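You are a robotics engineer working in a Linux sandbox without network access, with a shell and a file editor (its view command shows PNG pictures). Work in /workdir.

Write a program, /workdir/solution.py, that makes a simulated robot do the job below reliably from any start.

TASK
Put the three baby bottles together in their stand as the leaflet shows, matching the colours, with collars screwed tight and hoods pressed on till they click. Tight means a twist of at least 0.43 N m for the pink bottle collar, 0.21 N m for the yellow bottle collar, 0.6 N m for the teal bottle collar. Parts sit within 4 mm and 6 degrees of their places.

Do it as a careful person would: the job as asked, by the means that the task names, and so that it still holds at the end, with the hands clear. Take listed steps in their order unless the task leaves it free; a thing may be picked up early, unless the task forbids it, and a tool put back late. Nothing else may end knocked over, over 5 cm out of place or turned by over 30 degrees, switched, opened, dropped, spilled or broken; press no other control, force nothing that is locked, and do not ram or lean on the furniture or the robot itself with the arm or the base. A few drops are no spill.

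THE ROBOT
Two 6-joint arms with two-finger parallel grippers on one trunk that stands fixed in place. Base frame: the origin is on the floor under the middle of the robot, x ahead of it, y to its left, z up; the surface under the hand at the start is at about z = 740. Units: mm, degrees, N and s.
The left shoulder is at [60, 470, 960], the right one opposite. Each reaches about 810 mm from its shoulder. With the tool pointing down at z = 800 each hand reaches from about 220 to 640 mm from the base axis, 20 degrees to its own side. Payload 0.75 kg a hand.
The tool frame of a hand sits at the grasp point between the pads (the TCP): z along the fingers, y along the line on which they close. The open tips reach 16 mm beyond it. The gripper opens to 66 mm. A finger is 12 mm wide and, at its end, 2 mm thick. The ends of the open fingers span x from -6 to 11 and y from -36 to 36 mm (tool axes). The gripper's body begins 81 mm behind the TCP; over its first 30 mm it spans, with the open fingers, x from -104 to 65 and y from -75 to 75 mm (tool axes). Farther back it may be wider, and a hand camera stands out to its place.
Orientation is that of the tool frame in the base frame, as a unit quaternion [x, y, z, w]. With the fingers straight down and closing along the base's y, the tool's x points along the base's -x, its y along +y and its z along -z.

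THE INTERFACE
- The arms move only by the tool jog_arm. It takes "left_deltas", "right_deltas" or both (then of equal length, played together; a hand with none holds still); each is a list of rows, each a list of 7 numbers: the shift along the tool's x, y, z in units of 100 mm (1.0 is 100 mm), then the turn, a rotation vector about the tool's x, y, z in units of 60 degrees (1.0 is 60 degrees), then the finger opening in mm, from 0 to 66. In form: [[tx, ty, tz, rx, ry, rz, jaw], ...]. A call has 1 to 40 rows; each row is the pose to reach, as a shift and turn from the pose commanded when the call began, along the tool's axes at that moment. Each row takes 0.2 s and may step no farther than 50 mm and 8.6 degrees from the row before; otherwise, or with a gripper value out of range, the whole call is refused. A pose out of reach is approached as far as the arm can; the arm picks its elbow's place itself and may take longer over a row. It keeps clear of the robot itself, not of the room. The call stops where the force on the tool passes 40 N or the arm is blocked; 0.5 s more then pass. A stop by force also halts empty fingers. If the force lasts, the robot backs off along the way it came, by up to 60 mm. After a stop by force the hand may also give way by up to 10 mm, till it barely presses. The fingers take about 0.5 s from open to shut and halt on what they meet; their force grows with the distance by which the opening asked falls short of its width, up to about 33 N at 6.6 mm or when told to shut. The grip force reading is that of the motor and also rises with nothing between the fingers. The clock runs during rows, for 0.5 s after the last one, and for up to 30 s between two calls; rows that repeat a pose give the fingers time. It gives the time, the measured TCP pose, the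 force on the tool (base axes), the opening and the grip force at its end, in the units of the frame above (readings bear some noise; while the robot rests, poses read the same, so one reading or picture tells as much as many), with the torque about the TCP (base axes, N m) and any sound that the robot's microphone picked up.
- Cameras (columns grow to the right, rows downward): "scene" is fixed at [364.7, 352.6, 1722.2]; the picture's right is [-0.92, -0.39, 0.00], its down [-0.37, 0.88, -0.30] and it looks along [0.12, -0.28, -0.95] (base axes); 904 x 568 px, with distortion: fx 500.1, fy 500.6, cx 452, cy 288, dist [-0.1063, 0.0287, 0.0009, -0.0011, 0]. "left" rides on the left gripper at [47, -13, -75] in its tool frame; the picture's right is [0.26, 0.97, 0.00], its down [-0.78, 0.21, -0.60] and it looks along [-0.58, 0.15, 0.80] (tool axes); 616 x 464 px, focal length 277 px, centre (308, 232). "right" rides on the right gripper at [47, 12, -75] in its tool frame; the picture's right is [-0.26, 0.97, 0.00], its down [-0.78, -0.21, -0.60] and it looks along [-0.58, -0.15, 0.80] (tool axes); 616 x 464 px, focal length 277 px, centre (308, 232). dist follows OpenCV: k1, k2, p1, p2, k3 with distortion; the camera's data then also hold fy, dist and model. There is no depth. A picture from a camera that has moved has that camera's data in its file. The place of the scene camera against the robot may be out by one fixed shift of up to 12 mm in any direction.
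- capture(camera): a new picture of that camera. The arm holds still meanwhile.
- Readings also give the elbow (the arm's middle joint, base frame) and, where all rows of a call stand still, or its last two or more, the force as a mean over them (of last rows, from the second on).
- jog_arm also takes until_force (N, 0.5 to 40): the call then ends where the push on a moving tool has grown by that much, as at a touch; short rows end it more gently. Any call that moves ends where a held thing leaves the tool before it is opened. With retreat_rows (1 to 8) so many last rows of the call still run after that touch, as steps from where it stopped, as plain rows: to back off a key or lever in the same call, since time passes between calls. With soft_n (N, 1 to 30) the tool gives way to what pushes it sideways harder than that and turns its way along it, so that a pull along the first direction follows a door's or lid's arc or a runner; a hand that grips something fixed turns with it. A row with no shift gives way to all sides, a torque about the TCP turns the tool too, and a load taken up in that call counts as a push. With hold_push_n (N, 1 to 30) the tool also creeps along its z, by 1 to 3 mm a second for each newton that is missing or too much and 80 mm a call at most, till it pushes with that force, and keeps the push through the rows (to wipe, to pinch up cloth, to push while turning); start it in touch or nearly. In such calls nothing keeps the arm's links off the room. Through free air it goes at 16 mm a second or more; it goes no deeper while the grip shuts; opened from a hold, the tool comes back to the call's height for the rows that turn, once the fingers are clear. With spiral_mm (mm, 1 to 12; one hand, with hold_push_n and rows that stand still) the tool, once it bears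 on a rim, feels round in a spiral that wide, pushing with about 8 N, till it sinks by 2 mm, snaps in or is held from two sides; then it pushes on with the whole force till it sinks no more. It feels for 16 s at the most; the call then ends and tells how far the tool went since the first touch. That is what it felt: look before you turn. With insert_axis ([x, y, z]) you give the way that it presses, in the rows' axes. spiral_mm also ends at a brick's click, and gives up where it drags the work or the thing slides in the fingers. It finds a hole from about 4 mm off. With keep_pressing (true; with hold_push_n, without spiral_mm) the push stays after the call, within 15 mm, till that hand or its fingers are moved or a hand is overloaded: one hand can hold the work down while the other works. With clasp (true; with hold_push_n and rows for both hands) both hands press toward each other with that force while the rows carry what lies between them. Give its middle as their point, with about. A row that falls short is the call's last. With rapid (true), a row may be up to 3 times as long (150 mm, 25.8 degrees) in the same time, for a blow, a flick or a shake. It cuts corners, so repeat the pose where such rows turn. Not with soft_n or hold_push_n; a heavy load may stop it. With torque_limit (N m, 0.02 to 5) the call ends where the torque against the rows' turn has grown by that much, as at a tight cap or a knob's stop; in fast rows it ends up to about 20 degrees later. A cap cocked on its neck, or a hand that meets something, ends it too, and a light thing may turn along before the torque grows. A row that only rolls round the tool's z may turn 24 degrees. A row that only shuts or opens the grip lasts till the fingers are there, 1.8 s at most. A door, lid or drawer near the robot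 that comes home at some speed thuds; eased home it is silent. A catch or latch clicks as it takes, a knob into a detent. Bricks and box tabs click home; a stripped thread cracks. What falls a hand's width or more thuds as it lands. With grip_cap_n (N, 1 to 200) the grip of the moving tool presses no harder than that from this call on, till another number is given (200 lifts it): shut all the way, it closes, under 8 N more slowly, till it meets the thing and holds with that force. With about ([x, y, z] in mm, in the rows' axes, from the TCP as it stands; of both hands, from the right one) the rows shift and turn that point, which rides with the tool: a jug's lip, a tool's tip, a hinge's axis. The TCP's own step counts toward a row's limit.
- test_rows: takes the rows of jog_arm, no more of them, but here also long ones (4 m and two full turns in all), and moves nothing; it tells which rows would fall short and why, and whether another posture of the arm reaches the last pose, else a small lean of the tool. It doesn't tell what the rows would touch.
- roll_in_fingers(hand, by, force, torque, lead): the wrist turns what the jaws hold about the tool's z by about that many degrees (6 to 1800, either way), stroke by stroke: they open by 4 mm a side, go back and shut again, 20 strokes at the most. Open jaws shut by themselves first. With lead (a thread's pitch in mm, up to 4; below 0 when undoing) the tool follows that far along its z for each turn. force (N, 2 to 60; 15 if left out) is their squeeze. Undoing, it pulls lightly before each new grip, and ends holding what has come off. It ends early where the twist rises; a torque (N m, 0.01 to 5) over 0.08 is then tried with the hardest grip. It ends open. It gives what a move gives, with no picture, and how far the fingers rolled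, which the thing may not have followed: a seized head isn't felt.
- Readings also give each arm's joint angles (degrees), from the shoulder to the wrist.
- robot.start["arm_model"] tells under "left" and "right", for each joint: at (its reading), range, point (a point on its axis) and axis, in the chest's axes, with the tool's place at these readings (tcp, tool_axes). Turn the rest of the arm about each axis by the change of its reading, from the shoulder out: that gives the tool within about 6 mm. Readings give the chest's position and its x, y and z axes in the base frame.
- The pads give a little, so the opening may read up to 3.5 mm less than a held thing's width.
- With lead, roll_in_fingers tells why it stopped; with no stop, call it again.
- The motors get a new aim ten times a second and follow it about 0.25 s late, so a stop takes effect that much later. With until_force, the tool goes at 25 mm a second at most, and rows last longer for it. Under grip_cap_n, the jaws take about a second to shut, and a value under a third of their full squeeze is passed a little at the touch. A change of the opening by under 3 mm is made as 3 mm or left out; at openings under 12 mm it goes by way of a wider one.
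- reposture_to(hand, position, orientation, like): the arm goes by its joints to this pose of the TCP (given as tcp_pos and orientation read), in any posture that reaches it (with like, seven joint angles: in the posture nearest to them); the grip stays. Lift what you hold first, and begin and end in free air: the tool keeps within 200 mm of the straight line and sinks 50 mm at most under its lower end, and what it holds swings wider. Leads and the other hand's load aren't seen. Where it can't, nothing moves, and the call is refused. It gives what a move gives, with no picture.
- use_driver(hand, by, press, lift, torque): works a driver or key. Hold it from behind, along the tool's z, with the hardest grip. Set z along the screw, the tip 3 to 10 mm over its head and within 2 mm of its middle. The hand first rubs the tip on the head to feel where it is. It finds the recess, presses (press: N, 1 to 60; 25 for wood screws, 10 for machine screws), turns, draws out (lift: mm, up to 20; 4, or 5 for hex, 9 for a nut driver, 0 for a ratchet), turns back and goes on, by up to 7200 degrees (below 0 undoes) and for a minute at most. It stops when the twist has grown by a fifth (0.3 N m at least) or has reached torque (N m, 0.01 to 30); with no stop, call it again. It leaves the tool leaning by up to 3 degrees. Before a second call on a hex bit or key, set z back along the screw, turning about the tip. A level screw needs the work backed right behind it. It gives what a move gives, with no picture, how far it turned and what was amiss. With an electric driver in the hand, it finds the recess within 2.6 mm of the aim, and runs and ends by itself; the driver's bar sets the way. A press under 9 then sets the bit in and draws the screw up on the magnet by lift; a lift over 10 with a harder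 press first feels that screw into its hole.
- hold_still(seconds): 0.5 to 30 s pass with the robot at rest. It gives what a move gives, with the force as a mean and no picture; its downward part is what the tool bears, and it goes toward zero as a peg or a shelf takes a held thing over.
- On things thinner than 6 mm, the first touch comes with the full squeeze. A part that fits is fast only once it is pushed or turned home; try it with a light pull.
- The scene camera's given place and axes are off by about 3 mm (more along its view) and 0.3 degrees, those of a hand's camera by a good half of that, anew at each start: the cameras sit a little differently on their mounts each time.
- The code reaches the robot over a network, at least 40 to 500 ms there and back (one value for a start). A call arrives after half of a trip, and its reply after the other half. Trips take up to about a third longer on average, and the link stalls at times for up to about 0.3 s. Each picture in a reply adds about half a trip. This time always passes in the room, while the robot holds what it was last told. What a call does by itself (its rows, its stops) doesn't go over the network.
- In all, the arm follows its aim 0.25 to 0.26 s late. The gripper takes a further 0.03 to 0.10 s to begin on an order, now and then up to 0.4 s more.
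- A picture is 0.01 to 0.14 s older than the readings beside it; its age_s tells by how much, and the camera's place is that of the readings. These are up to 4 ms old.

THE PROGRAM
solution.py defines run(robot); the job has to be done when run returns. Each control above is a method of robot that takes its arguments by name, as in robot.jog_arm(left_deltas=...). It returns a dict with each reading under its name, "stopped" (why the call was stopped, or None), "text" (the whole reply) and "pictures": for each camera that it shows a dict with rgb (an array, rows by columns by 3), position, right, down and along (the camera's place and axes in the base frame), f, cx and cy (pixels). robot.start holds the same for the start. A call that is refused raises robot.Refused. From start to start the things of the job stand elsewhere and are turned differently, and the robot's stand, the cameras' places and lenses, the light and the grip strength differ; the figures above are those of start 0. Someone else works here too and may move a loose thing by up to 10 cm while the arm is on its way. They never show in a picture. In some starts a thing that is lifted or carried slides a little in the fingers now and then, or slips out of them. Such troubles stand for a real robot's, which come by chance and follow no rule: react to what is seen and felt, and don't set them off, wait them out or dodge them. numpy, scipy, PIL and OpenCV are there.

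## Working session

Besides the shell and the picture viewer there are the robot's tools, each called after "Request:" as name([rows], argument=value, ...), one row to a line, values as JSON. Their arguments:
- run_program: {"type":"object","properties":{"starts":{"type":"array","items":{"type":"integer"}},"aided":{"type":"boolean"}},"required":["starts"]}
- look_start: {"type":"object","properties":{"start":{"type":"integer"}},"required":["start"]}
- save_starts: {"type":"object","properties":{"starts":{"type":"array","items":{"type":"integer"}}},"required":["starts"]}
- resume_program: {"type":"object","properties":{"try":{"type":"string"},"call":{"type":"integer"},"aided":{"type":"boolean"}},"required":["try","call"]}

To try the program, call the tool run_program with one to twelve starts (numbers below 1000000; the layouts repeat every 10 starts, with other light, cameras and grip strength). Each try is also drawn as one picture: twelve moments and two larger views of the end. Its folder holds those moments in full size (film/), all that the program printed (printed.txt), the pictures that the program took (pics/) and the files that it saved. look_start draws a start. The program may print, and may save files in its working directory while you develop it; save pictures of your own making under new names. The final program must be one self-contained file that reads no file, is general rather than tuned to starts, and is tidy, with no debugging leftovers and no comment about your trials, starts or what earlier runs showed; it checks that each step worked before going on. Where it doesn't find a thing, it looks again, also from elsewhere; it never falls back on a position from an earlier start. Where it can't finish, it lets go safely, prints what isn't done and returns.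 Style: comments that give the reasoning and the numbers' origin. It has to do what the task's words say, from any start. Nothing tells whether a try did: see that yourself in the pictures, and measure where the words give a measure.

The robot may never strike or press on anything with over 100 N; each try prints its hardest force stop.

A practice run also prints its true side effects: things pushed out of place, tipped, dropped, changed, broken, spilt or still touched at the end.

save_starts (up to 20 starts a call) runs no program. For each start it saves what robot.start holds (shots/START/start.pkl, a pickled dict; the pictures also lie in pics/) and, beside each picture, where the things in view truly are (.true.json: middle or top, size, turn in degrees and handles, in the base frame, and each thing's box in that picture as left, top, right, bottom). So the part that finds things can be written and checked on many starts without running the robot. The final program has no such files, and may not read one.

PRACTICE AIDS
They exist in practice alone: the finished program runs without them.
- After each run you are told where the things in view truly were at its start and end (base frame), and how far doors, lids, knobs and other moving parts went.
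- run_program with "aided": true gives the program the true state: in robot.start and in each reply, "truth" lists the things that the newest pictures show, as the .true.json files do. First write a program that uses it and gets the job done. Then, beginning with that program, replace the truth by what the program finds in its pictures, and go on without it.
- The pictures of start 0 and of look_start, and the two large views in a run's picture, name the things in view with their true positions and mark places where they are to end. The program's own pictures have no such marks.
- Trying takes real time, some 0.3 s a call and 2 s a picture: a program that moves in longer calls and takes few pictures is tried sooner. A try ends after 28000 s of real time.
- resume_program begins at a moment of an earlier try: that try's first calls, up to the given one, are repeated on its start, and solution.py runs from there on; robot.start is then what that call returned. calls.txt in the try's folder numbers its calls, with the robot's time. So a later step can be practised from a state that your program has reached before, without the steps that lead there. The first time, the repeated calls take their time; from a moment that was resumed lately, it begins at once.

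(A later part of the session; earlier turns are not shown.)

```bash
cd /workdir && wc -l src/* && cat src/i_stand.py
```

```text
    77 src/a_head.py
   212 src/b_shapes.py
    73 src/c_belief.py
   241 src/d_arm.py
   262 src/e_vision.py
   203 src/f_world.py
   138 src/g_moves.py
   117 src/h_find.py
   189 src/i_stand.py
   237 src/j_parts.py
   189 src/k_job.py
  1938 total


# ----------------------------------------------------------------------------------------------------- the stand

class Setter(Finder):
    """Screwing takes both hands, so the stand is slid to where both reach all of its wells, and afterwards back."""
    LOW = 57.                       # a bottle in its well is held at this height, which just clears the stand

    def holding(self, well, axes, ignore):
        """The pose from which the right hand moves in to hold the bottle in a well, or None; `axes` are the stand's."""
        off = np.radians([0, -8, 8, -16, 16])
        axes = pointing(self.across(axes, self.right.bearing(well)) + off, 80 * DEG)
        tcp = well + (WELL_FLOOR + self.LOW) * UP - 3 * axes[..., 2]
        way = np.linspace(0, 1, 5)[:, None] * (35 * UP - 70 * axes[:, None, :, 2])
        i, _ = self.choose(self.right, tcp, axes, abs(off) * 5, way, 66, ignore, 1., 8.)
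        return None if i is None else (tcp[i] + way[i, -1], axes[i])

    def hold(self, arm, bottle, start, axes):
        """Takes hold of a bottle in its well from the side, coming from `start`."""
        arm.jaw = 66.
        self.travel(arm, arm.inverse(start, axes))
        before = bottle.point()
        self.look(arm.camera, self.other(arm).camera)
        if not bottle.seen or norm(bottle.point() - before) > 8:
            raise Failed(f'the {bottle.name} is not where it was', self.blame(bottle))
        self.shift(arm, bottle.point(self.LOW) - 3 * axes[:, 2], axes, 8., within=1.5)
        arm.grip(0)
        if not 48 < arm.gap < 56:
            raise Failed(f'the fingers missed the {bottle.name}', bottle)

    def workable(self, at, axes, spare=0.):
        """Whether, with the stand there, the left hand can stand upright over each well and the right can hold."""
        wells = at + self.stand.shape.wells @ axes.T
        if norm((wells - self.left.shoulder)[:, :2]).max() > 560 - spare:       # its reach above a teat is 575
            return False
        if norm((wells - self.right.shoulder)[:, :2]).max() > 700 - spare:      # for collars, at a tilt of 40 degrees
            return False
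        ignore = [self.left, *self.left.fingers, self.stand] + [thing for thing in self.things if thing.part
                                                                and (thing.kind != 'hood' or thing.seated)]
        return all(self.holding(well, axes, ignore) for well in wells)

    def elbow_room(self, ats, axes):
        """The stand's clearance from what lies on the table, for each of many poses."""
        rim = self.stand.skin[self.stand.skin[:, 2] < 15]
        ignore = [TABLE, self.stand, *self.arms, *self.left.fingers, *self.right.fingers]
        return self.room(ats[:, None] + rim @ axes.swapaxes(1, 2), ignore + [t for t in self.things if t.seated])

    def near_well(self):
        """The end well that is nearer the left arm, in the stand's frame."""
        at, axes = self.stand.pose()
        return min(self.stand.shape.wells[::2], key=lambda well: norm(at + axes @ well - self.left.shoulder))

    def work_poses(self):
        """Free and workable poses of the stand, the best first.

        A row that points at the robot, a little left of the middle, is as near as can be to both shoulders.
        """
        offs = np.mgrid[-20:61:10, -40:101:20, -30:21:10].reshape(3, -1).T
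        for dx, dy, yaw in offs[np.argsort(norm(offs / [20, 20, 10]), kind='stable')]:
            at, axes = np.array([345 + dx, 90 + dy, TABLE_Z]), about_z((170 + yaw) * DEG - heading(self.near_well()))
            if self.elbow_room(at[None], axes[None])[0] > 10 and self.workable(at, axes, 15):
                yield at, axes

    def drags(self, well):
        """Ways of the stand to a work pose, as positions and axes. The well leads and the rest trails behind it."""
        at, axes = self.stand.pose()
        t = np.linspace(0, 1, 46)
        for goal, last in self.work_poses():
            swing, a, b = heading((last @ axes.T)[:, 0]), at + axes @ well, goal + last @ well
            for power, bulge in ((1, 0), (.7, 0), (1.5, 0), (1, 40), (1, -40), (1.5, 40), (.7, -40)):
                turned = about_z(swing * (t ** power if power >= 1 else 1 - (1 - t) ** (1 / power))) @ axes
                aside = np.outer(4 * t * (1 - t) * bulge, unit(np.cross(UP, b - a)))
                ats = a + np.outer(t, b - a) + aside - turned @ well
                room = self.elbow_room(ats, turned)
                if (room > np.minimum(room[0] - 3 + 15 * t, 12)).all():
                    yield ats, turned

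    def plan_drag(self, arm):
        """A way for the stand, and a grip on it (a point and tool axes in its frame) that lasts all along that way."""
        well = self.near_well()
        walls = [well + unit(well) * 37.5, well + [0, 35, 0], well - [0, 35, 0]]    # middles of its three thin walls
        grips = [(wall + 27 * UP - local @ [3.5, 0, 8], local, tilt)
                 for wall in walls for side in (1, -1) for tilt in (0, 15, 30)
                 for local in [pointing(heading(wall - well) + side * np.pi / 2, tilt * DEG)]]
        for ats, turned in islice(self.drags(well), 12):
            best, best_cost = None, np.inf
            for point, local, tilt in grips:
                path = arm.inverse(ats + turned @ point, turned @ local)
                above = arm.inverse(ats[::45] + turned[::45] @ point + 50 * UP, turned[::45] @ local)
                cost = self.strain(path).max() + tilt / 15
                if (cost < best_cost and arm.allows(np.vstack([path, above]), 8 * DEG).all()
                        and abs(np.diff(path, axis=0)).max() < 10 * DEG
                        and self.clearance(arm, np.vstack([path[::3], above]), 40, [self.stand]).min() > 5):
                    best, best_cost = (ats, turned, point, local), cost
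            if best:
                return best
        raise Failed('there is no way to bring the stand within reach of both hands', self.stand)

    def bring_stand(self):
        """Slides the empty stand within reach of both hands, by the wall of an end well."""
        arm, stand = self.left, self.stand
        self.park(self.right)
        ats, turned, point, local = self.plan_drag(arm)
        arm.jaw = 42.
        self.travel(arm, arm.inverse(ats[0] + turned[0] @ point + 50 * UP, turned[0] @ local))
        self.look(arm.camera)
        at, axes = stand.pose()
        if not stand.seen or norm(at - ats[0]) > 8:
            raise Failed('the stand is not where it was', stand)
        self.shift(arm, at + axes @ point, axes @ local, 8., within=2.)
        arm.grip(0)
        if not 10 < arm.gap < 22:
            raise Failed('the fingers missed the wall of the well', stand)
        self.home = self.home or (at, axes)
        self.go(arm, arm.inverse(ats + turned @ point + np.outer(np.linspace(1, 0, 46), at - ats[0]), turned @ local))
        stand.put(None, ats[-1], turned[-1], (6, 6, .2), (.05, .05, 4), ats[-1] + turned[-1] @ point)
        arm.grip(36)
        self.shift(arm, arm.pose()[0] + 50 * UP)
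        self.review_stand(arm)

    def review_stand(self, arm):
        self.inspect(arm, self.stand.point(30), arm.bearing(self.stand.point()), 25 * DEG, 320)
        self.look(arm.camera, self.overhead)
        if not self.stand.seen:
            raise Failed('the stand has not followed the hand', self.stand)

    def swing(self, well, target):
        """The stand's positions and axes as an end well swings round the other to a point, drawing that one along."""
        at, axes = self.stand.pose()
        pivot, t = at - axes @ well, np.linspace(0, 1, 16)
        angles = heading(axes @ well) + t * wrap(heading(target - pivot) - heading(axes @ well))
        radii = 2 * WELL_PITCH + t * max(norm(target - pivot) - 2 * WELL_PITCH, 0)      # pushed, it would jackknife
        leads, yaws = pivot + about_z(angles)[..., 0] * radii[:, None], []
        for lead in leads:
            pivot = lead + 2 * WELL_PITCH * unit(pivot - lead)
            yaws.append(heading(lead - pivot) - heading(well))
        return leads - about_z(yaws) @ well, about_z(yaws)

    def shunts(self, bottle, goal):
        """For each arm: how it best leads this end bottle toward the stand's goal, as (what is left to do, plan)."""
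        stand, well, now = self.stand, bottle.seat * [1, 1, 0], (self.stand.at, self.stand.axes)
        ats, turned = self.swing(well, goal[0] + goal[1] @ well)
        room = self.elbow_room(ats, turned)
        left = sum(norm(ats + turned @ end - goal[0] - goal[1] @ end) for end in (well, -well))
        axes = pointing(*mesh(np.arange(0, 360, 10) * DEG, np.radians([64, 70, 76])))   # any steeper meets the hood
        for arm in self.arms:
            # Each grip is tried at each pose of the way, and drawn back from there.
            tcp = (ats + turned @ bottle.seat + self.LOW * UP)[:, None, None] - axes[..., 2] * [[[3]], [[73]]]
            postures = arm.inverse(tcp, axes)
            smooth = abs(np.diff(postures, axis=0, prepend=postures[:1, :1].repeat(2, 1))).max(-1) < 40 * DEG
            cost = np.where(arm.allows(postures, 5 * DEG) & smooth & (abs(postures[..., 4]) > 15 * DEG),
                            self.strain(postures), np.inf).max(1)
            for k in range(len(ats)):
                cost[k] = cost[:k + 1].max(0)
                alive = np.flatnonzero(cost[k] < np.inf)
                if not len(alive) or room[k] < min(room[0] - 1, 12):
                    break
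                stand.at, stand.axes = ats[k], turned[k]
                clear = self.clearance(arm, postures[k, :, alive].reshape(-1, 6), 66, self.unhindered(arm, bottle))
                stand.at, stand.axes = now
                clear = clear.reshape(-1, 2).min(1)
                cost[k, alive] = np.maximum(cost[k, alive], np.where(clear > 3, (12 - clear) / 2, np.inf))
                i = cost[k].argmin()
                if left[k] < left[0] - 10:
                    yield left[k] + 5 * cost[k, i], (arm, bottle, ats[:k + 1], turned[:k + 1], axes[i])

    def shunt(self, goal):
        """Slides one end of the filled stand toward a pose, by the bottle in it."""
        ends = [bottle for bottle in self.bottles.values() if bottle.seat[0]]
        cost, plan = min((way for bottle in ends if goal for way in self.shunts(bottle, goal)),
                         key=lambda way: way[0], default=(np.inf, None))
        if cost == np.inf:
            raise Failed('there is no way to slide the stand')
        arm, bottle, ats, turned, axes = plan
        points = ats + turned @ bottle.seat + self.LOW * UP - 3 * axes[:, 2]
        self.park(self.other(arm))
        self.hold(arm, bottle, points[0] - 70 * axes[:, 2], axes)
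        # Half steps keep it slow; the hand stays 1 mm low, so as not to lift the bottle in its well.
        points = np.repeat(points + arm.pose()[0] - points[0] - UP, 2, axis=0)
        self.go(arm, arm.inverse((points[1:] + points[:-1]) / 2, axes), free=False)
        self.stand.put(None, ats[-1], turned[-1], (5, 5, .2), (.05, .05, 5), points[-1])
        arm.grip(66)
        self.withdraw(arm, 70)
        self.review_stand(arm)

    def astray(self):
        """Whether the stand is out of its first place by more than half of what the task allows."""
        at, axes = self.stand.pose()
        return self.home and (norm(at - self.home[0]) > 25 or axes[:, 0] @ self.home[1][:, 0] < np.cos(15 * DEG))
```

```bash
cd /workdir && cat src/g_moves.py
```

```text
# --------------------------------------------------------------------------------------------------------- moving

class Mover(World):
    """Moves that keep clear of all that is known."""
    FAR = 40.                       # clearances are not worked out beyond this
    MARGIN = 18.                    # on the way: the arm cuts corners and sags by up to a centimetre

    def other(self, arm):
        return self.left if arm is self.right else self.right

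    def room(self, points, ignore=(), radii=0.):
        """For points[pose, point]: each pose's clearance from the solids."""
        least = np.full(points.shape[:2], self.FAR) + radii
        for shape, at, axes, owner in self.solids():
            if owner not in ignore:
                near = norm(points - (at + axes @ shape.middle)) - shape.radius < least
                if near.any():
                    least[near] = np.minimum(least[near], shape.distance((points[near] - at) @ axes))
        return (least - radii).min(1)

    def clearance(self, arm, postures, jaw=None, ignore=(), load=True):
        half = np.array([0, (max(arm.jaw, arm.gap) if jaw is None else jaw) / 2, 0])
        skin = np.vstack([arm.skins[0], arm.skins[1] - half, arm.skins[2] + half])
        # The robot keeps off its own platform by its readings, and lets the hand 4 mm nearer than this model.
        tcp, axes = arm.chain(postures - arm.error(postures))[:2]
        allowed = PLATFORM.distance(tcp[:, None] + skin @ axes.swapaxes(1, 2)).min(1) + 4
        if arm.held and load:
            skin = np.vstack([skin, arm.held.at + arm.held.skin @ arm.held.axes.T])
        tcp, axes, joints, _ = arm.chain(postures)
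        hand = tcp[:, None] + skin @ axes.swapaxes(1, 2)
        forearm = joints[:, 2:3] + np.linspace(0, 1, 9)[:, None] * (joints[:, 4:5] - joints[:, 2:3])
        radii = np.r_[np.zeros(hand.shape[1]), np.full(9, 42.)]
        ignore = (arm, *arm.fingers, arm.held, *ignore)
        return np.minimum(self.room(np.hstack([hand, forearm]) + arm.shift, ignore, radii), allowed)

    def unhindered(self, arm, thing):
        """What a plan need not keep clear of: the thing itself, and the other arm, which will make way."""
        return [thing, self.other(arm), *self.other(arm).fingers]

    def raised(self, arm, q, height):
        """The posture so much higher, drawn back toward the shoulder as far as the reach demands."""
        tcp, axes = arm.pose(q)
        back = np.outer(np.arange(0, 200, 10), about_z(q[0])[:, 0])
        postures = arm.inverse(tcp + height * UP - back, axes)
        return postures[np.argmax(arm.allows(postures))]

    def travel(self, arm, goal):
        """Goes to a posture by the lowest route that is clear."""
        start = arm.q
        if not arm.allows(goal, 0):
            raise Failed(f'the {arm.name} arm cannot reach')
        if abs(goal - start).max() < 1.5 * DEG and abs(arm.jaw - arm.gap) < 3:
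            return None
        ends = self.clearance(arm, np.array([start, goal]))
        routes = [[]]
        for height in (30, 60, 100, 150):
            up, over = self.raised(arm, start, height), self.raised(arm, goal, height)
            routes += [[up], [over], [up, over]]
        routes += [[up, self.rest(arm), over]]
        for vias in routes:
            if np.isnan(vias).any():
                continue
            path = np.vstack([arm.sweep(a, b) for a, b in zip([start, *vias], [*vias, goal])] + [goal])
            apart = norm(arm.pose(path)[0][:, None] - arm.pose(np.array([start, goal]))[0])
            if (self.clearance(arm, path) > np.minimum((ends + .25 * apart).min(1) - 1, self.MARGIN)).all():
                return self.go(arm, path)
        raise Failed(f'the {arm.name} arm has no clear way')

    def go(self, arm, path, free=True):
        if not arm.allows(path, 0).all():
            raise Failed(f'the {arm.name} arm cannot reach')
        while len(path):
            bent = np.r_[abs(path[:-1, 4]) > 10 * DEG, True]
            count = np.argmin(np.r_[bent, False]) or np.argmax(bent) + 1
            stopped = arm.follow(path[:count], free) if bent[0] else arm.leap(path[count - 1])
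            if stopped:
                raise Failed(f'the {arm.name} arm was stopped: {stopped}')
            path = path[count:]

    def shift(self, arm, tcp, axes=None, step=12., within=np.inf):
        """A short straight move; made again while friction leaves the hand farther off than `within`."""
        axes = arm.pose()[1] if axes is None else axes
        for _ in range(3):
            self.go(arm, arm.line(arm.q, tcp, axes, step))
            if norm(arm.pose()[0] - tcp) < within:
                break

    def rest(self, arm):
        """High beside the trays, out of the scene camera's way."""
        point = arm.shoulder + [240, 30 * np.sign(arm.shoulder[1]), 60]
        return arm.inverse(point, pointing(arm.bearing(point), 0))

    def park(self, arm):
        self.travel(arm, self.rest(arm))

    def withdraw(self, arm, distance):
        """Draws the hand back along its fingers, as far as its reach lets it."""
        tcp, axes = arm.pose()
        path = arm.line(arm.q, tcp - distance * axes[:, 2] + 5 * UP, axes, 12.)
        self.go(arm, path[np.cumprod(arm.allows(path)) > 0])

    def inspect(self, arm, target, yaw, tilt, distance, lowest=930.):
        """Brings the hand's camera to look at a point, as nearly from this heading, tilt and distance as it can."""
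        offs = np.mgrid[-60:61:15, -30:21:10, -60:91:30].reshape(3, -1).T
        offs = offs[np.argsort(norm(offs / [20, 12, 50]), kind='stable')]
        axes = pointing(yaw + offs[:, 0] * DEG, tilt + offs[:, 1] * DEG)
        # The fingers hide the lower half of the picture; the middle of the upper half is 14 degrees off their line.
        aimed = arm.camera.at + np.outer(distance + offs[:, 2], about_y(-14 * DEG) @ UP)
        tcp = target - (axes @ aimed[..., None])[..., 0]
        postures = arm.inverse(tcp, axes)
        for q in postures[arm.allows(postures, 6 * DEG) & (tcp[:, 2] > lowest) & (self.strain(postures) < 3)]:
            if self.clearance(arm, q[None], 66)[0] > 30:
                arm.jaw = arm.jaw if arm.held else 66.
                return self.travel(arm, q)
        raise Failed(f'the {arm.name} arm finds no place to look from')

    @staticmethod
    def strain(q):
        """A cost for postures that are hard to steer: elbow nearly straight or shut, wrist nearly straight or rolled."""
        q = abs(np.nan_to_num(q)) / DEG
        return (np.maximum(50 - q[..., 2], 0) ** 2 / 300 + np.maximum(q[..., 2] - 125, 0) / 3
                + np.maximum(25 - q[..., 4], 0) / 4 + np.maximum(q[..., 3] - 55, 0) / 8)

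    def choose(self, arm, tcp, axes, cost, way, jaw, ignore=(), least=2., wanted=10.):
        """Index and cost of the best pose among many, or None and inf. `way` are offsets that must be clear too."""
        postures = arm.inverse(tcp[:, None] + way, axes[:, None])
        smooth = abs(np.diff(np.nan_to_num(postures), axis=1)).max((1, 2)) < 40 * DEG
        cost = np.where(arm.allows(postures).all(1) & smooth, cost + self.strain(postures).max(1), np.inf)
        best, best_cost = None, np.inf
        for i in np.argsort(cost):
            if cost[i] >= best_cost:
                break
            room = self.clearance(arm, postures[i], jaw, ignore, load=False).min()
            if room > least and cost[i] + max(wanted - room, 0) / 2 < best_cost:
                best, best_cost = i, cost[i] + max(wanted - room, 0) / 2
        return best, best_cost
```

```bash
cd /workdir && cat src/j_parts.py src/k_job.py
```

```text
# --------------------------------------------------------------------------------------------- taking and putting

class Handling(NamedTuple):
    """How a kind of part is taken and put in its seat."""
    depth: float                    # the point between the pads, this far beyond the TCP, goes on the part's axis ...
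    height: float                   # ... this far above its base ...
    width: float                    # ... where it is so wide
    jaw: float                      # opening on the way to it
    force: float                    # squeeze in N; the rubber teat and the thin hood get little
    gaps: tuple                     # least and most opening of a sound hold
    slants: tuple                   # degrees between the fingers and its axis, the best first; more gives more reach
    hover: float                    # heights above its seat: where it is clear of what it goes on, ...
    poise: float                    # ... where it is some 5 mm short of touching, ...
    home: float                     # ... and below which it is in, so that it may be let go
    aim: float                      # how well it must be centred there

    @property
    def pad(self):
        return np.array([3.5, 0, self.depth])


HANDLING = dict(bottle=Handling(0, 80, 54, 66, 30, (48, 56), (20, 30, 40, 50), 55, 35, 6, 1.),
                teat=Handling(10, 20, 25, 48, 10, (10, 34), (20, 30, 10, 40), 30, 13, 3, .9),
                collar=Handling(10, 9.5, 47.4, 64, 20, (42, 49), (32, 25, 40, 18), 52, 15, 3, .5),
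                hood=Handling(4, 24, 45.1, 64, 11, (38, 48), (32, 25, 40, 18), 44, 13, 2.5, .5))


class Fitter(Setter):
    # Further slants for a part that has fallen over; below zero the hand has its camera on the other side.
    STEEP = (50, -30, -45, 60, -60, 75)
    CROSSWISE = (90, 110, -110, -130, 140, -145, 150)       # these can only turn it and lay it down again

    def grips(self, arm, thing, slant):
        """The best tool axes for taking a part at this slant and their cost, or None and inf."""
        how, own = HANDLING[thing.kind], thing.pose()[1]
        level = heading(own[2]) if abs(own[2, 2]) < .99 else 0      # from this side the pads are level with each other
        axes = own @ pointing(level + np.arange(0, 360, 15) * DEG, slant * DEG)
        axes = axes[(abs(axes[:, 2, 1]) < .2) & (axes[:, 2, 2] < -.4)]
        if not len(axes):
            return None, np.inf
        back = -axes[:, None, :, 2] * np.linspace(self.back_off(thing), 0, 4)[:, None]
        way = np.concatenate([back, np.tile(np.outer([15, 35], UP), (len(axes), 1, 1))], axis=1)
        i, cost = self.choose(arm, thing.point(how.height) - axes @ how.pad, axes, self.twist(arm, thing.point(), axes),
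                              way, how.jaw, self.unhindered(arm, thing), .5, 8.)
        return None if i is None else axes[i], cost

    @staticmethod
    def twist(arm, point, axes):
        """A cost for fingers that do not close square to the arm."""
        return 2 * abs(wrap(heading(axes[..., 1]) - np.pi / 2 - arm.bearing(point)))

    @staticmethod
    def back_off(thing):
        """From this far back the open fingers are well clear of a part, and the camera sees all of it."""
        return thing.shape.height - HANDLING[thing.kind].height + 45

    def placing(self, arm, thing, slant, grip):
        """The best tool axes for seating a part whose base is at `grip` in the tool's frame, and their cost."""
        how, goal = HANDLING[thing.kind], thing.goal()
        axes = pointing(arm.bearing(goal) + np.arange(0, 360, 15) * DEG, slant)
        i, cost = self.choose(arm, goal - axes @ grip, axes, self.twist(arm, goal, axes),
                              np.outer([0, 15, how.hover], UP), how.jaw, self.unhindered(arm, thing), 2., 12.)
        return None if i is None else axes[i], cost

    def plan_grip(self, arm, thing):
        """Tool axes for taking a part, such that it can then go straight to its seat, and their cost."""
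        how, best, best_cost = HANDLING[thing.kind], None, np.inf
        for rank, slant in enumerate(how.slants + self.STEEP):
            rank *= 2 if rank >= len(how.slants) else 1
            if rank >= best_cost:
                break
            axes, cost = self.grips(arm, thing, slant)
            if rank + cost < best_cost:
                grip = how.pad - how.height * pointing(0, slant * DEG)[2]
                cost += rank + self.placing(arm, thing, slant * DEG, grip)[1]
                if cost < best_cost:
                    best, best_cost = axes, cost
        return best, best_cost

    def take(self, arm, thing, axes):
        how = HANDLING[thing.kind]
        target = lambda: thing.point(how.height) - axes @ how.pad
        planned, arm.jaw = target(), how.jaw
        self.travel(arm, arm.inverse(planned - self.back_off(thing) * axes[:, 2], axes))
        for short, within in ((20, np.inf), (0, 2.)):
            self.look(arm.camera)
            if thing.missed or short and not thing.seen or norm(target() - planned) > 8:
                raise Failed(f'the {thing.name} is not where it was', thing)
            self.shift(arm, target() - short * axes[:, 2], axes, 8., within)
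        arm.grip(0, how.force)
        if not how.gaps[0] < arm.gap < how.gaps[1]:
            raise Failed(f'the fingers missed the {thing.name}', thing)
        # The pads centre the part and square it up between them.
        tcp, axes = arm.pose()
        at, lean = (thing.point() - tcp) @ axes, thing.pose()[1][:, 2] @ axes
        arm.held = thing.put(arm, at * [1, 0, 1], about_y(np.arctan2(lean[0], lean[2])), (1.5, .5, 1.5), (1, 2, 1),
                             how.pad)
        width = how.width if arm.gap < how.width else 2 * thing.shape.half[0]    # a teat may be caught by its flange
        thing.shape.squash[1] = min((arm.gap + 1.3) / width, 1)                 # the pads give by 1.3 mm
        self.shift(arm, tcp + 35 * UP, step=8.)

    def release(self, arm):
        thing = arm.held
        arm.grip(HANDLING[thing.kind].jaw)
        thing.put(None, *thing.pose(), 3, 3)
        thing.shape.squash[1], arm.held = 1, None

    @staticmethod
    def slant(thing):
        """The angle between a held part's axis and the fingers."""
        return np.arctan2(-thing.axes[0, 2], -thing.axes[2, 2])

    @staticmethod
    def line_up(arm, point, axes):
        """The tool's pose, near these axes, that has the held part upright with its base at a point."""
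        lean = np.cross(axes @ arm.held.axes[:, 2], UP)
        axes = turn(lean) @ axes if norm(lean) > .7 * DEG else axes     # less is not worth stirring the wrist for
        return point - axes @ arm.held.at, axes

    def centre(self, arm, point, within):
        """Brings the held part's base to a point from above, again and again till the scatter leaves it right there."""
        for tries in range(15):
            tcp, axes = self.line_up(arm, point, arm.pose()[1])
            above = arm.line(arm.q, tcp + 5 * UP, axes, 6.)
            if not arm.allows(above).all() or abs(above[-1, 4]) < 12 * DEG:
                raise Failed(f'the {arm.held.name} has to be gripped anew')
            self.go(arm, np.vstack([above, arm.line(above[-1], tcp, axes, 3.)]))
            if norm((arm.held.point() - point)[:2]) < within + .04 * tries:
                break

    def jostled(self, colour, lean):
        """After a touch the stand may have slid, and the bottle and its teat may be anywhere within their play."""
        self.stand.loosen((1, 1, 0), (0, 0, .4))
        for part, play in ((self.bottles[colour], .7), (self.teats[colour], 1.)):
            if part.seated:
                part.put(part.base, part.seat, np.eye(3), (play, play, .3), (lean, lean, 0))

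    def look_at_load(self, arm, slide=0.):
        """Looks at the held part with both hands' cameras. It may have slid by so many mm and thrice the degrees."""
        thing = arm.held
        how = HANDLING[thing.kind]
        thing.loosen(slide * np.array([1, .2, 1]), slide * np.array([.3, 3, .3]), how.pad)
        self.look(arm.camera, self.other(arm).camera)
        if not thing.seen or not how.gaps[0] < arm.gap < how.gaps[1]:
            raise Failed(f'the {thing.name} is not in the fingers as it was')

    def try_seat(self, arm, share):
        """Centres the held part over its seat and lowers it with a light touch. Gives whether it has gone in.

        A collar has to pass the teat's flange and then the neck, so it is aimed between the two, by that share.
        """
        thing = arm.held
        how, teat = HANDLING[thing.kind], self.teats[thing.colour]
        flange = lambda: (teat.point(9) - teat.goal()) * [1, 1, 0] * (thing.kind == 'collar')
        point = lambda: thing.goal() + how.poise * UP + share * flange()
        height = lambda: (thing.point() - thing.goal())[2]
        for _ in range(3):
            self.centre(arm, point(), how.aim)
            self.look_at_load(arm)
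            if not thing.base.seen:
                raise Failed(f'the {thing.base.name} is not where it was', self.blame(thing.base))
            if norm((thing.point() - point())[:2]) < how.aim + .3:
                break
        arm.sink(how.poise, 3)
        # A well has under a millimetre of play. Stirring only helps there: a bottle would sway along with the hand.
        for _ in range(2):
            if thing.kind == 'bottle' and height() > how.home:
                arm.sink(height(), 3, stir=4.5)
        self.jostled(thing.colour, 1.5)
        self.look_at_load(arm, 1.)
        self.jostled(thing.colour, .3)
        return height() < how.home and thing.pose()[1][2, 2] > np.cos(6 * DEG)

    def put(self, arm):
        """Carries the held part to its seat, leaves it there, and sees that it sits right."""
        thing = arm.held
        axes, _ = self.placing(arm, thing, self.slant(thing), thing.at)
        if axes is None:
            raise Failed(f'the seat of the {thing.name} cannot be reached')
        self.travel(arm, arm.inverse(*self.line_up(arm, thing.goal() + HANDLING[thing.kind].hover * UP, axes)))
        self.look_at_load(arm, 1.)
        if not thing.base.seen:
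            raise Failed(f'the {thing.base.name} is not where it was', self.blame(thing.base))
        if not any(self.try_seat(arm, share) for share in (.5, .5, .1, .9) * 2):
            raise Failed(f'the {thing.name} does not go in')
        self.release(arm)
        thing.put(thing.base, thing.seat, np.eye(3), (1, 1, 2), (3, 3, 0))
        self.withdraw(arm, self.back_off(thing))
        self.look(arm.camera, self.other(arm).camera)
        if not thing.seen or not thing.fits(*thing.pose()):
            raise Failed(f'the {thing.name} is not seated', thing)

    def set_down(self, arm):
        """Lays the held part on a free spot: upright if the grip allows, else on its side and across the arm's way."""
        thing = arm.held
        how, slant = HANDLING[thing.kind], self.slant(thing)
        x, y, yaw = mesh(np.arange(270, 600, 40), np.arange(-520, 521, 40), np.arange(0, 360, 30) * DEG)
        spots = np.c_[x, y, np.full(len(x), TABLE_Z)]
        ignore = (TABLE, thing, arm, *arm.fingers)
        free = self.room(spots[:, None] + ring(thing.shape.radius + 15, 6, 8), ignore) > 20
        spots, yaw = spots[free], yaw[free]
        for tilt in (0, np.sign(slant) * thing.FALLEN[thing.kind][0] * DEG):
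            axes = pointing(yaw, slant - tilt)
            low = ((thing.at + thing.shape.corners @ thing.axes.T) @ axes[0, 2]).min()
            tcp = spots - axes @ (thing.at + thing.axes @ thing.shape.middle) * [1, 1, 0] - low * UP
            # At 450 mm from the shoulder the hand can lean to either side.
            cost = abs(norm((spots - arm.shoulder)[:, :2]) - 450) / 40 + norm(tcp - arm.pose()[0]) / 200
            cost += 4 * abs(np.cos(yaw - arm.bearing(spots))) if tilt else self.twist(arm, spots, axes)
            i = self.choose(arm, tcp, axes, cost, np.outer([0, 40], UP), how.jaw)[0] if axes[0, 2, 2] < -.45 else None
            if i is not None:
                self.travel(arm, arm.inverse(tcp[i] + 40 * UP, axes[i]))
                self.shift(arm, tcp[i] + 10 * UP, axes[i], 8.)
                arm.sink(20, 2)
                self.release(arm)
                return self.withdraw(arm, self.back_off(thing))
        raise Failed(f'there is no place to set the {thing.name} down')

    def fit_part(self, arm, parts):
        """Seats the handiest of these parts. The other arm steps in where it must; failing both, a part is turned."""
        for arm in (arm, self.other(arm)):
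            axes, _, thing = min(((*self.plan_grip(arm, thing), thing) for thing in parts), key=lambda plan: plan[1])
            if axes is not None:
                self.watch(self.other(arm))
                self.take(arm, thing, axes)
                return self.put(arm)
        plans = [(cost + abs(slant) / 20, arm, thing, axes) for arm in self.arms for thing in parts
                 for slant in (0, *HANDLING[thing.kind].slants, *self.STEEP, *self.CROSSWISE)
                 for axes, cost in [self.grips(arm, thing, slant)]]
        _, arm, thing, axes = min(plans, key=lambda plan: plan[0])
        if axes is None:
            raise Failed(f'the {thing.name} cannot be reached', thing)
        self.park(self.other(arm))
        self.take(arm, thing, axes)
        self.set_down(arm)
        return self.find(thing)


# -------------------------------------------------------------------------------------------------------- the job

class Job(Fitter):
    TIGHT = dict(pink=.43, yellow=.21, teal=.6)     # N m, from the task
    SETBACKS = 16                   # how many failed steps are made good before it gives up

    def __init__(self, robot):
        super().__init__(robot)
        self.twists, self.clicked = {}, set()       # by colour

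    def stroke(self, goal, pace):
        """Turns the gripped collar through the wrist's range, or till the twist reaches the goal. Gives its peak."""
        arm, peak, wary, stale = self.left, 0., 0, 0
        while arm.read[5] < 148 * DEG and peak < goal and stale < 20:
            if wary:
                # The wrist winds up by 0.2 N m a degree, so the last of the way goes in small steps.
                stopped = arm.roll(DEG, DEG)
                wary = 10 if arm.torque[2] > .15 else wary - 1
                stale = stale + 1 if .15 < arm.torque[2] < peak else 0      # no gain: one of the grips slips
            else:
                stopped = arm.roll(min(152 * DEG - arm.read[5], 39 * pace), pace, torque_limit=.12)
                wary = 10 if stopped or arm.torque[2] > .2 else 0
            peak = max(peak, arm.torque[2])
            if stopped == 'out of reach':
                break
        return peak

    def tighten(self, colour):
        """The right hand holds the bottle while the left screws its collar down."""
        arm, bottle, collar = self.left, self.bottles[colour], self.collars[colour]
        axes = pointing(arm.bearing(collar.point()) + 130 * DEG, 0)     # the wrist wound back for a long stroke
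        arm.jaw = 62.
        if self.right.pose()[1][2, 2] < -.5:
            self.park(self.right)
        self.travel(arm, arm.inverse(collar.point(66), axes))
        start = self.holding(bottle.point(-WELL_FLOOR), self.stand.pose()[1], [])
        if not start:
            raise Failed(f'the {bottle.name} cannot be held')
        self.hold(self.right, bottle, *start)
        # The wrist's own friction adds about 0.05 N m to the reading; the rest of the margins is for safety.
        enough, goal, peak = self.TIGHT[colour] + .1, self.TIGHT[colour] + .22, 0.
        for strokes in range(8):
            self.jostled(colour, 1.)
            self.look(arm.camera)
            if collar.missed:
                raise Failed(f'the {collar.name} is not on its bottle', collar)
            self.shift(arm, collar.point(17), pointing(heading(arm.pose()[1][:, 1]) - np.pi / 2, 0), 8., within=1.8)
            arm.grip(0)
            if not 42 < arm.gap < 49:
                raise Failed(f'the fingers missed the {collar.name}', collar)
            # The thread outlasts two strokes. Then it goes slowly, as a stop comes a quarter of a second late.
            peak = self.stroke(goal, (5 if strokes < 2 else 1.5) * DEG)
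            arm.grip(62)
            collar.loosen((.3, .3, 1.5), .5)
            if peak >= enough:
                break
            arm.roll(-130 * DEG - arm.read[5], 20 * DEG)
        self.shift(arm, collar.point(70))
        self.right.grip(66)
        self.shift(self.right, *start)
        self.jostled(colour, .3)
        self.look(self.right.camera, arm.camera)
        # A cocked collar resists too, but stays high.
        if peak < enough or not collar.seen or collar.at[2] > collar.seat[2] - THREAD / 2:
            raise Failed(f'the {collar.name} does not come tight')
        self.twists[colour] = peak

    def press(self, colour):
        """Presses a hood home with the fingertips, a few newtons more at a time, till the microphone hears it."""
        arm, hood = self.left, self.hoods[colour]
        axes = pointing(arm.bearing(hood.point()), 8 * DEG)
        over = lambda height: hood.point(hood.shape.height + height) - axes @ Finger.TIP
        self.watch(self.right)
        arm.jaw = 12.
        self.travel(arm, arm.inverse(over(25), axes))
        self.look(arm.camera, self.right.camera)
        if not hood.seen or not hood.fits(*hood.pose()):
            raise Failed(f'the {hood.name} is not on its collar', hood)
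        self.shift(arm, over(6), axes, 6., within=1.5)
        arm.heard = ''
        self.go(arm, arm.line(arm.q, over(-3), axes, 3.), free=False)
        # Each joint is aimed off by what a push straight down would bend it, so that the tips do not skid.
        aim, start, push = arm.aim, over(0), np.zeros(3)
        while 'snap' not in arm.heard and arm.force[2] < 36 and push[2] > -60:
            push += np.r_[.5 * (start - arm.pose()[0])[:2], -3]
            if arm.command(np.array([aim + push @ arm.jacobian(arm.q)[:3] / arm.STIFFNESS] * 2)):
                break
        arm.command(np.linspace(arm.aim, aim, 6)[1:])
        self.shift(arm, over(30), axes)
        self.jostled(colour, .3)
        if 'snap' not in arm.heard:
            raise Failed(f'the {hood.name} did not click', hood)
        self.clicked.add(colour)

    def check(self):
        """A last look from both sides; the teats were seen before the hoods covered them."""
        for arm in self.arms:
            self.watch(arm)
        self.look(self.left.camera, self.right.camera)
        for thing in self.things:
            if thing.part and thing.kind != 'teat' and not (thing.seen and thing.fits(*thing.pose())):
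                raise Failed(f'the {thing.name} is not in its place', thing)

    def step(self):
        """Does the first thing in the leaflet's order that is still to do. Gives False once there is none."""
        loose = lambda parts: [part for part in parts.values() if not part.seated]
        if self.bottles['pink'].base is None:
            self.survey()
        elif len(loose(self.bottles)) == 3 and not self.workable(*self.stand.pose()):
            self.bring_stand()
        elif parts := loose(self.bottles):
            self.fit_part(self.left, parts)
        elif self.undone() and not self.workable(*self.stand.pose()):
            self.home = self.home or self.stand.pose()
            self.shunt(next(self.work_poses(), None))
        elif parts := loose(self.teats):
            self.fit_part(self.left, parts)
        elif parts := loose(self.collars):
            self.fit_part(self.right, parts)
        elif colours := [colour for colour in COLOURS if colour not in self.twists]:
            self.tighten(colours[0])
        elif parts := loose(self.hoods):
            self.fit_part(self.right, parts)
        elif colours := [colour for colour in COLOURS if colour not in self.clicked]:
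            self.press(colours[0])
        elif self.astray():
            self.shunt(self.home)
        else:
            self.check()
            return False
        return True

    def free_hands(self, lost):
        """Leaves both hands empty, open and drawn back. What they held is added to `lost`."""
        for arm in self.arms:
            thing = arm.held
            if thing:
                lost.append(thing)
                if arm.gap > 5:         # empty fingers have shut by now
                    self.go(arm, arm.sweep(arm.q, self.raised(arm, arm.q, 40), .3))
                    self.set_down(arm)
                else:
                    self.release(arm)
                    thing.known = False
            elif arm.jaw == 0:
                arm.grip(min(arm.gap + 22, 66))
            if self.clearance(arm, arm.q[None])[0] < 15:
                self.withdraw(arm, 65)

    def undone(self):
        parts = [f'{thing.colour} {thing.kind} not seated' for thing in self.things if thing.part and not thing.seated]
        return (parts + [f'{colour} collar not tight' for colour in COLOURS if colour not in self.twists]
                + [f'{colour} hood not clicked' for colour in COLOURS if colour not in self.clicked])

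    def run(self):
        lost, done = [], False
        for setbacks in range(self.SETBACKS):
            try:
                if setbacks:
                    self.free_hands(lost)
                while lost:
                    self.find(lost[-1])
                    lost = [thing for thing in lost if thing is not lost[-1]]
                while self.step():
                    pass
                done = True
                break
            except (Failed, self.robot.Refused) as trouble:
                print('Setback:', trouble)
                suspect = getattr(trouble, 'suspect', None)
                if suspect and lost.count(suspect) > 1:     # two whole searches have been in vain
                    break
                lost += [suspect] if suspect else []
        try:
            self.free_hands(lost)
            for arm in self.arms:
                self.park(arm)
        except (Failed, self.robot.Refused) as trouble:
            print('The hands are not clear:', trouble)
        if done:
            print('Done. Twists read:', ', '.join(f'{colour} {twist:.2f} N m' for colour, twist in self.twists.items()))
        else:
            print('Not done:', ', '.join(self.undone() or ['stand not back' if self.astray() else 'the last check']))


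def run(robot):
    Job(robot).run()
```

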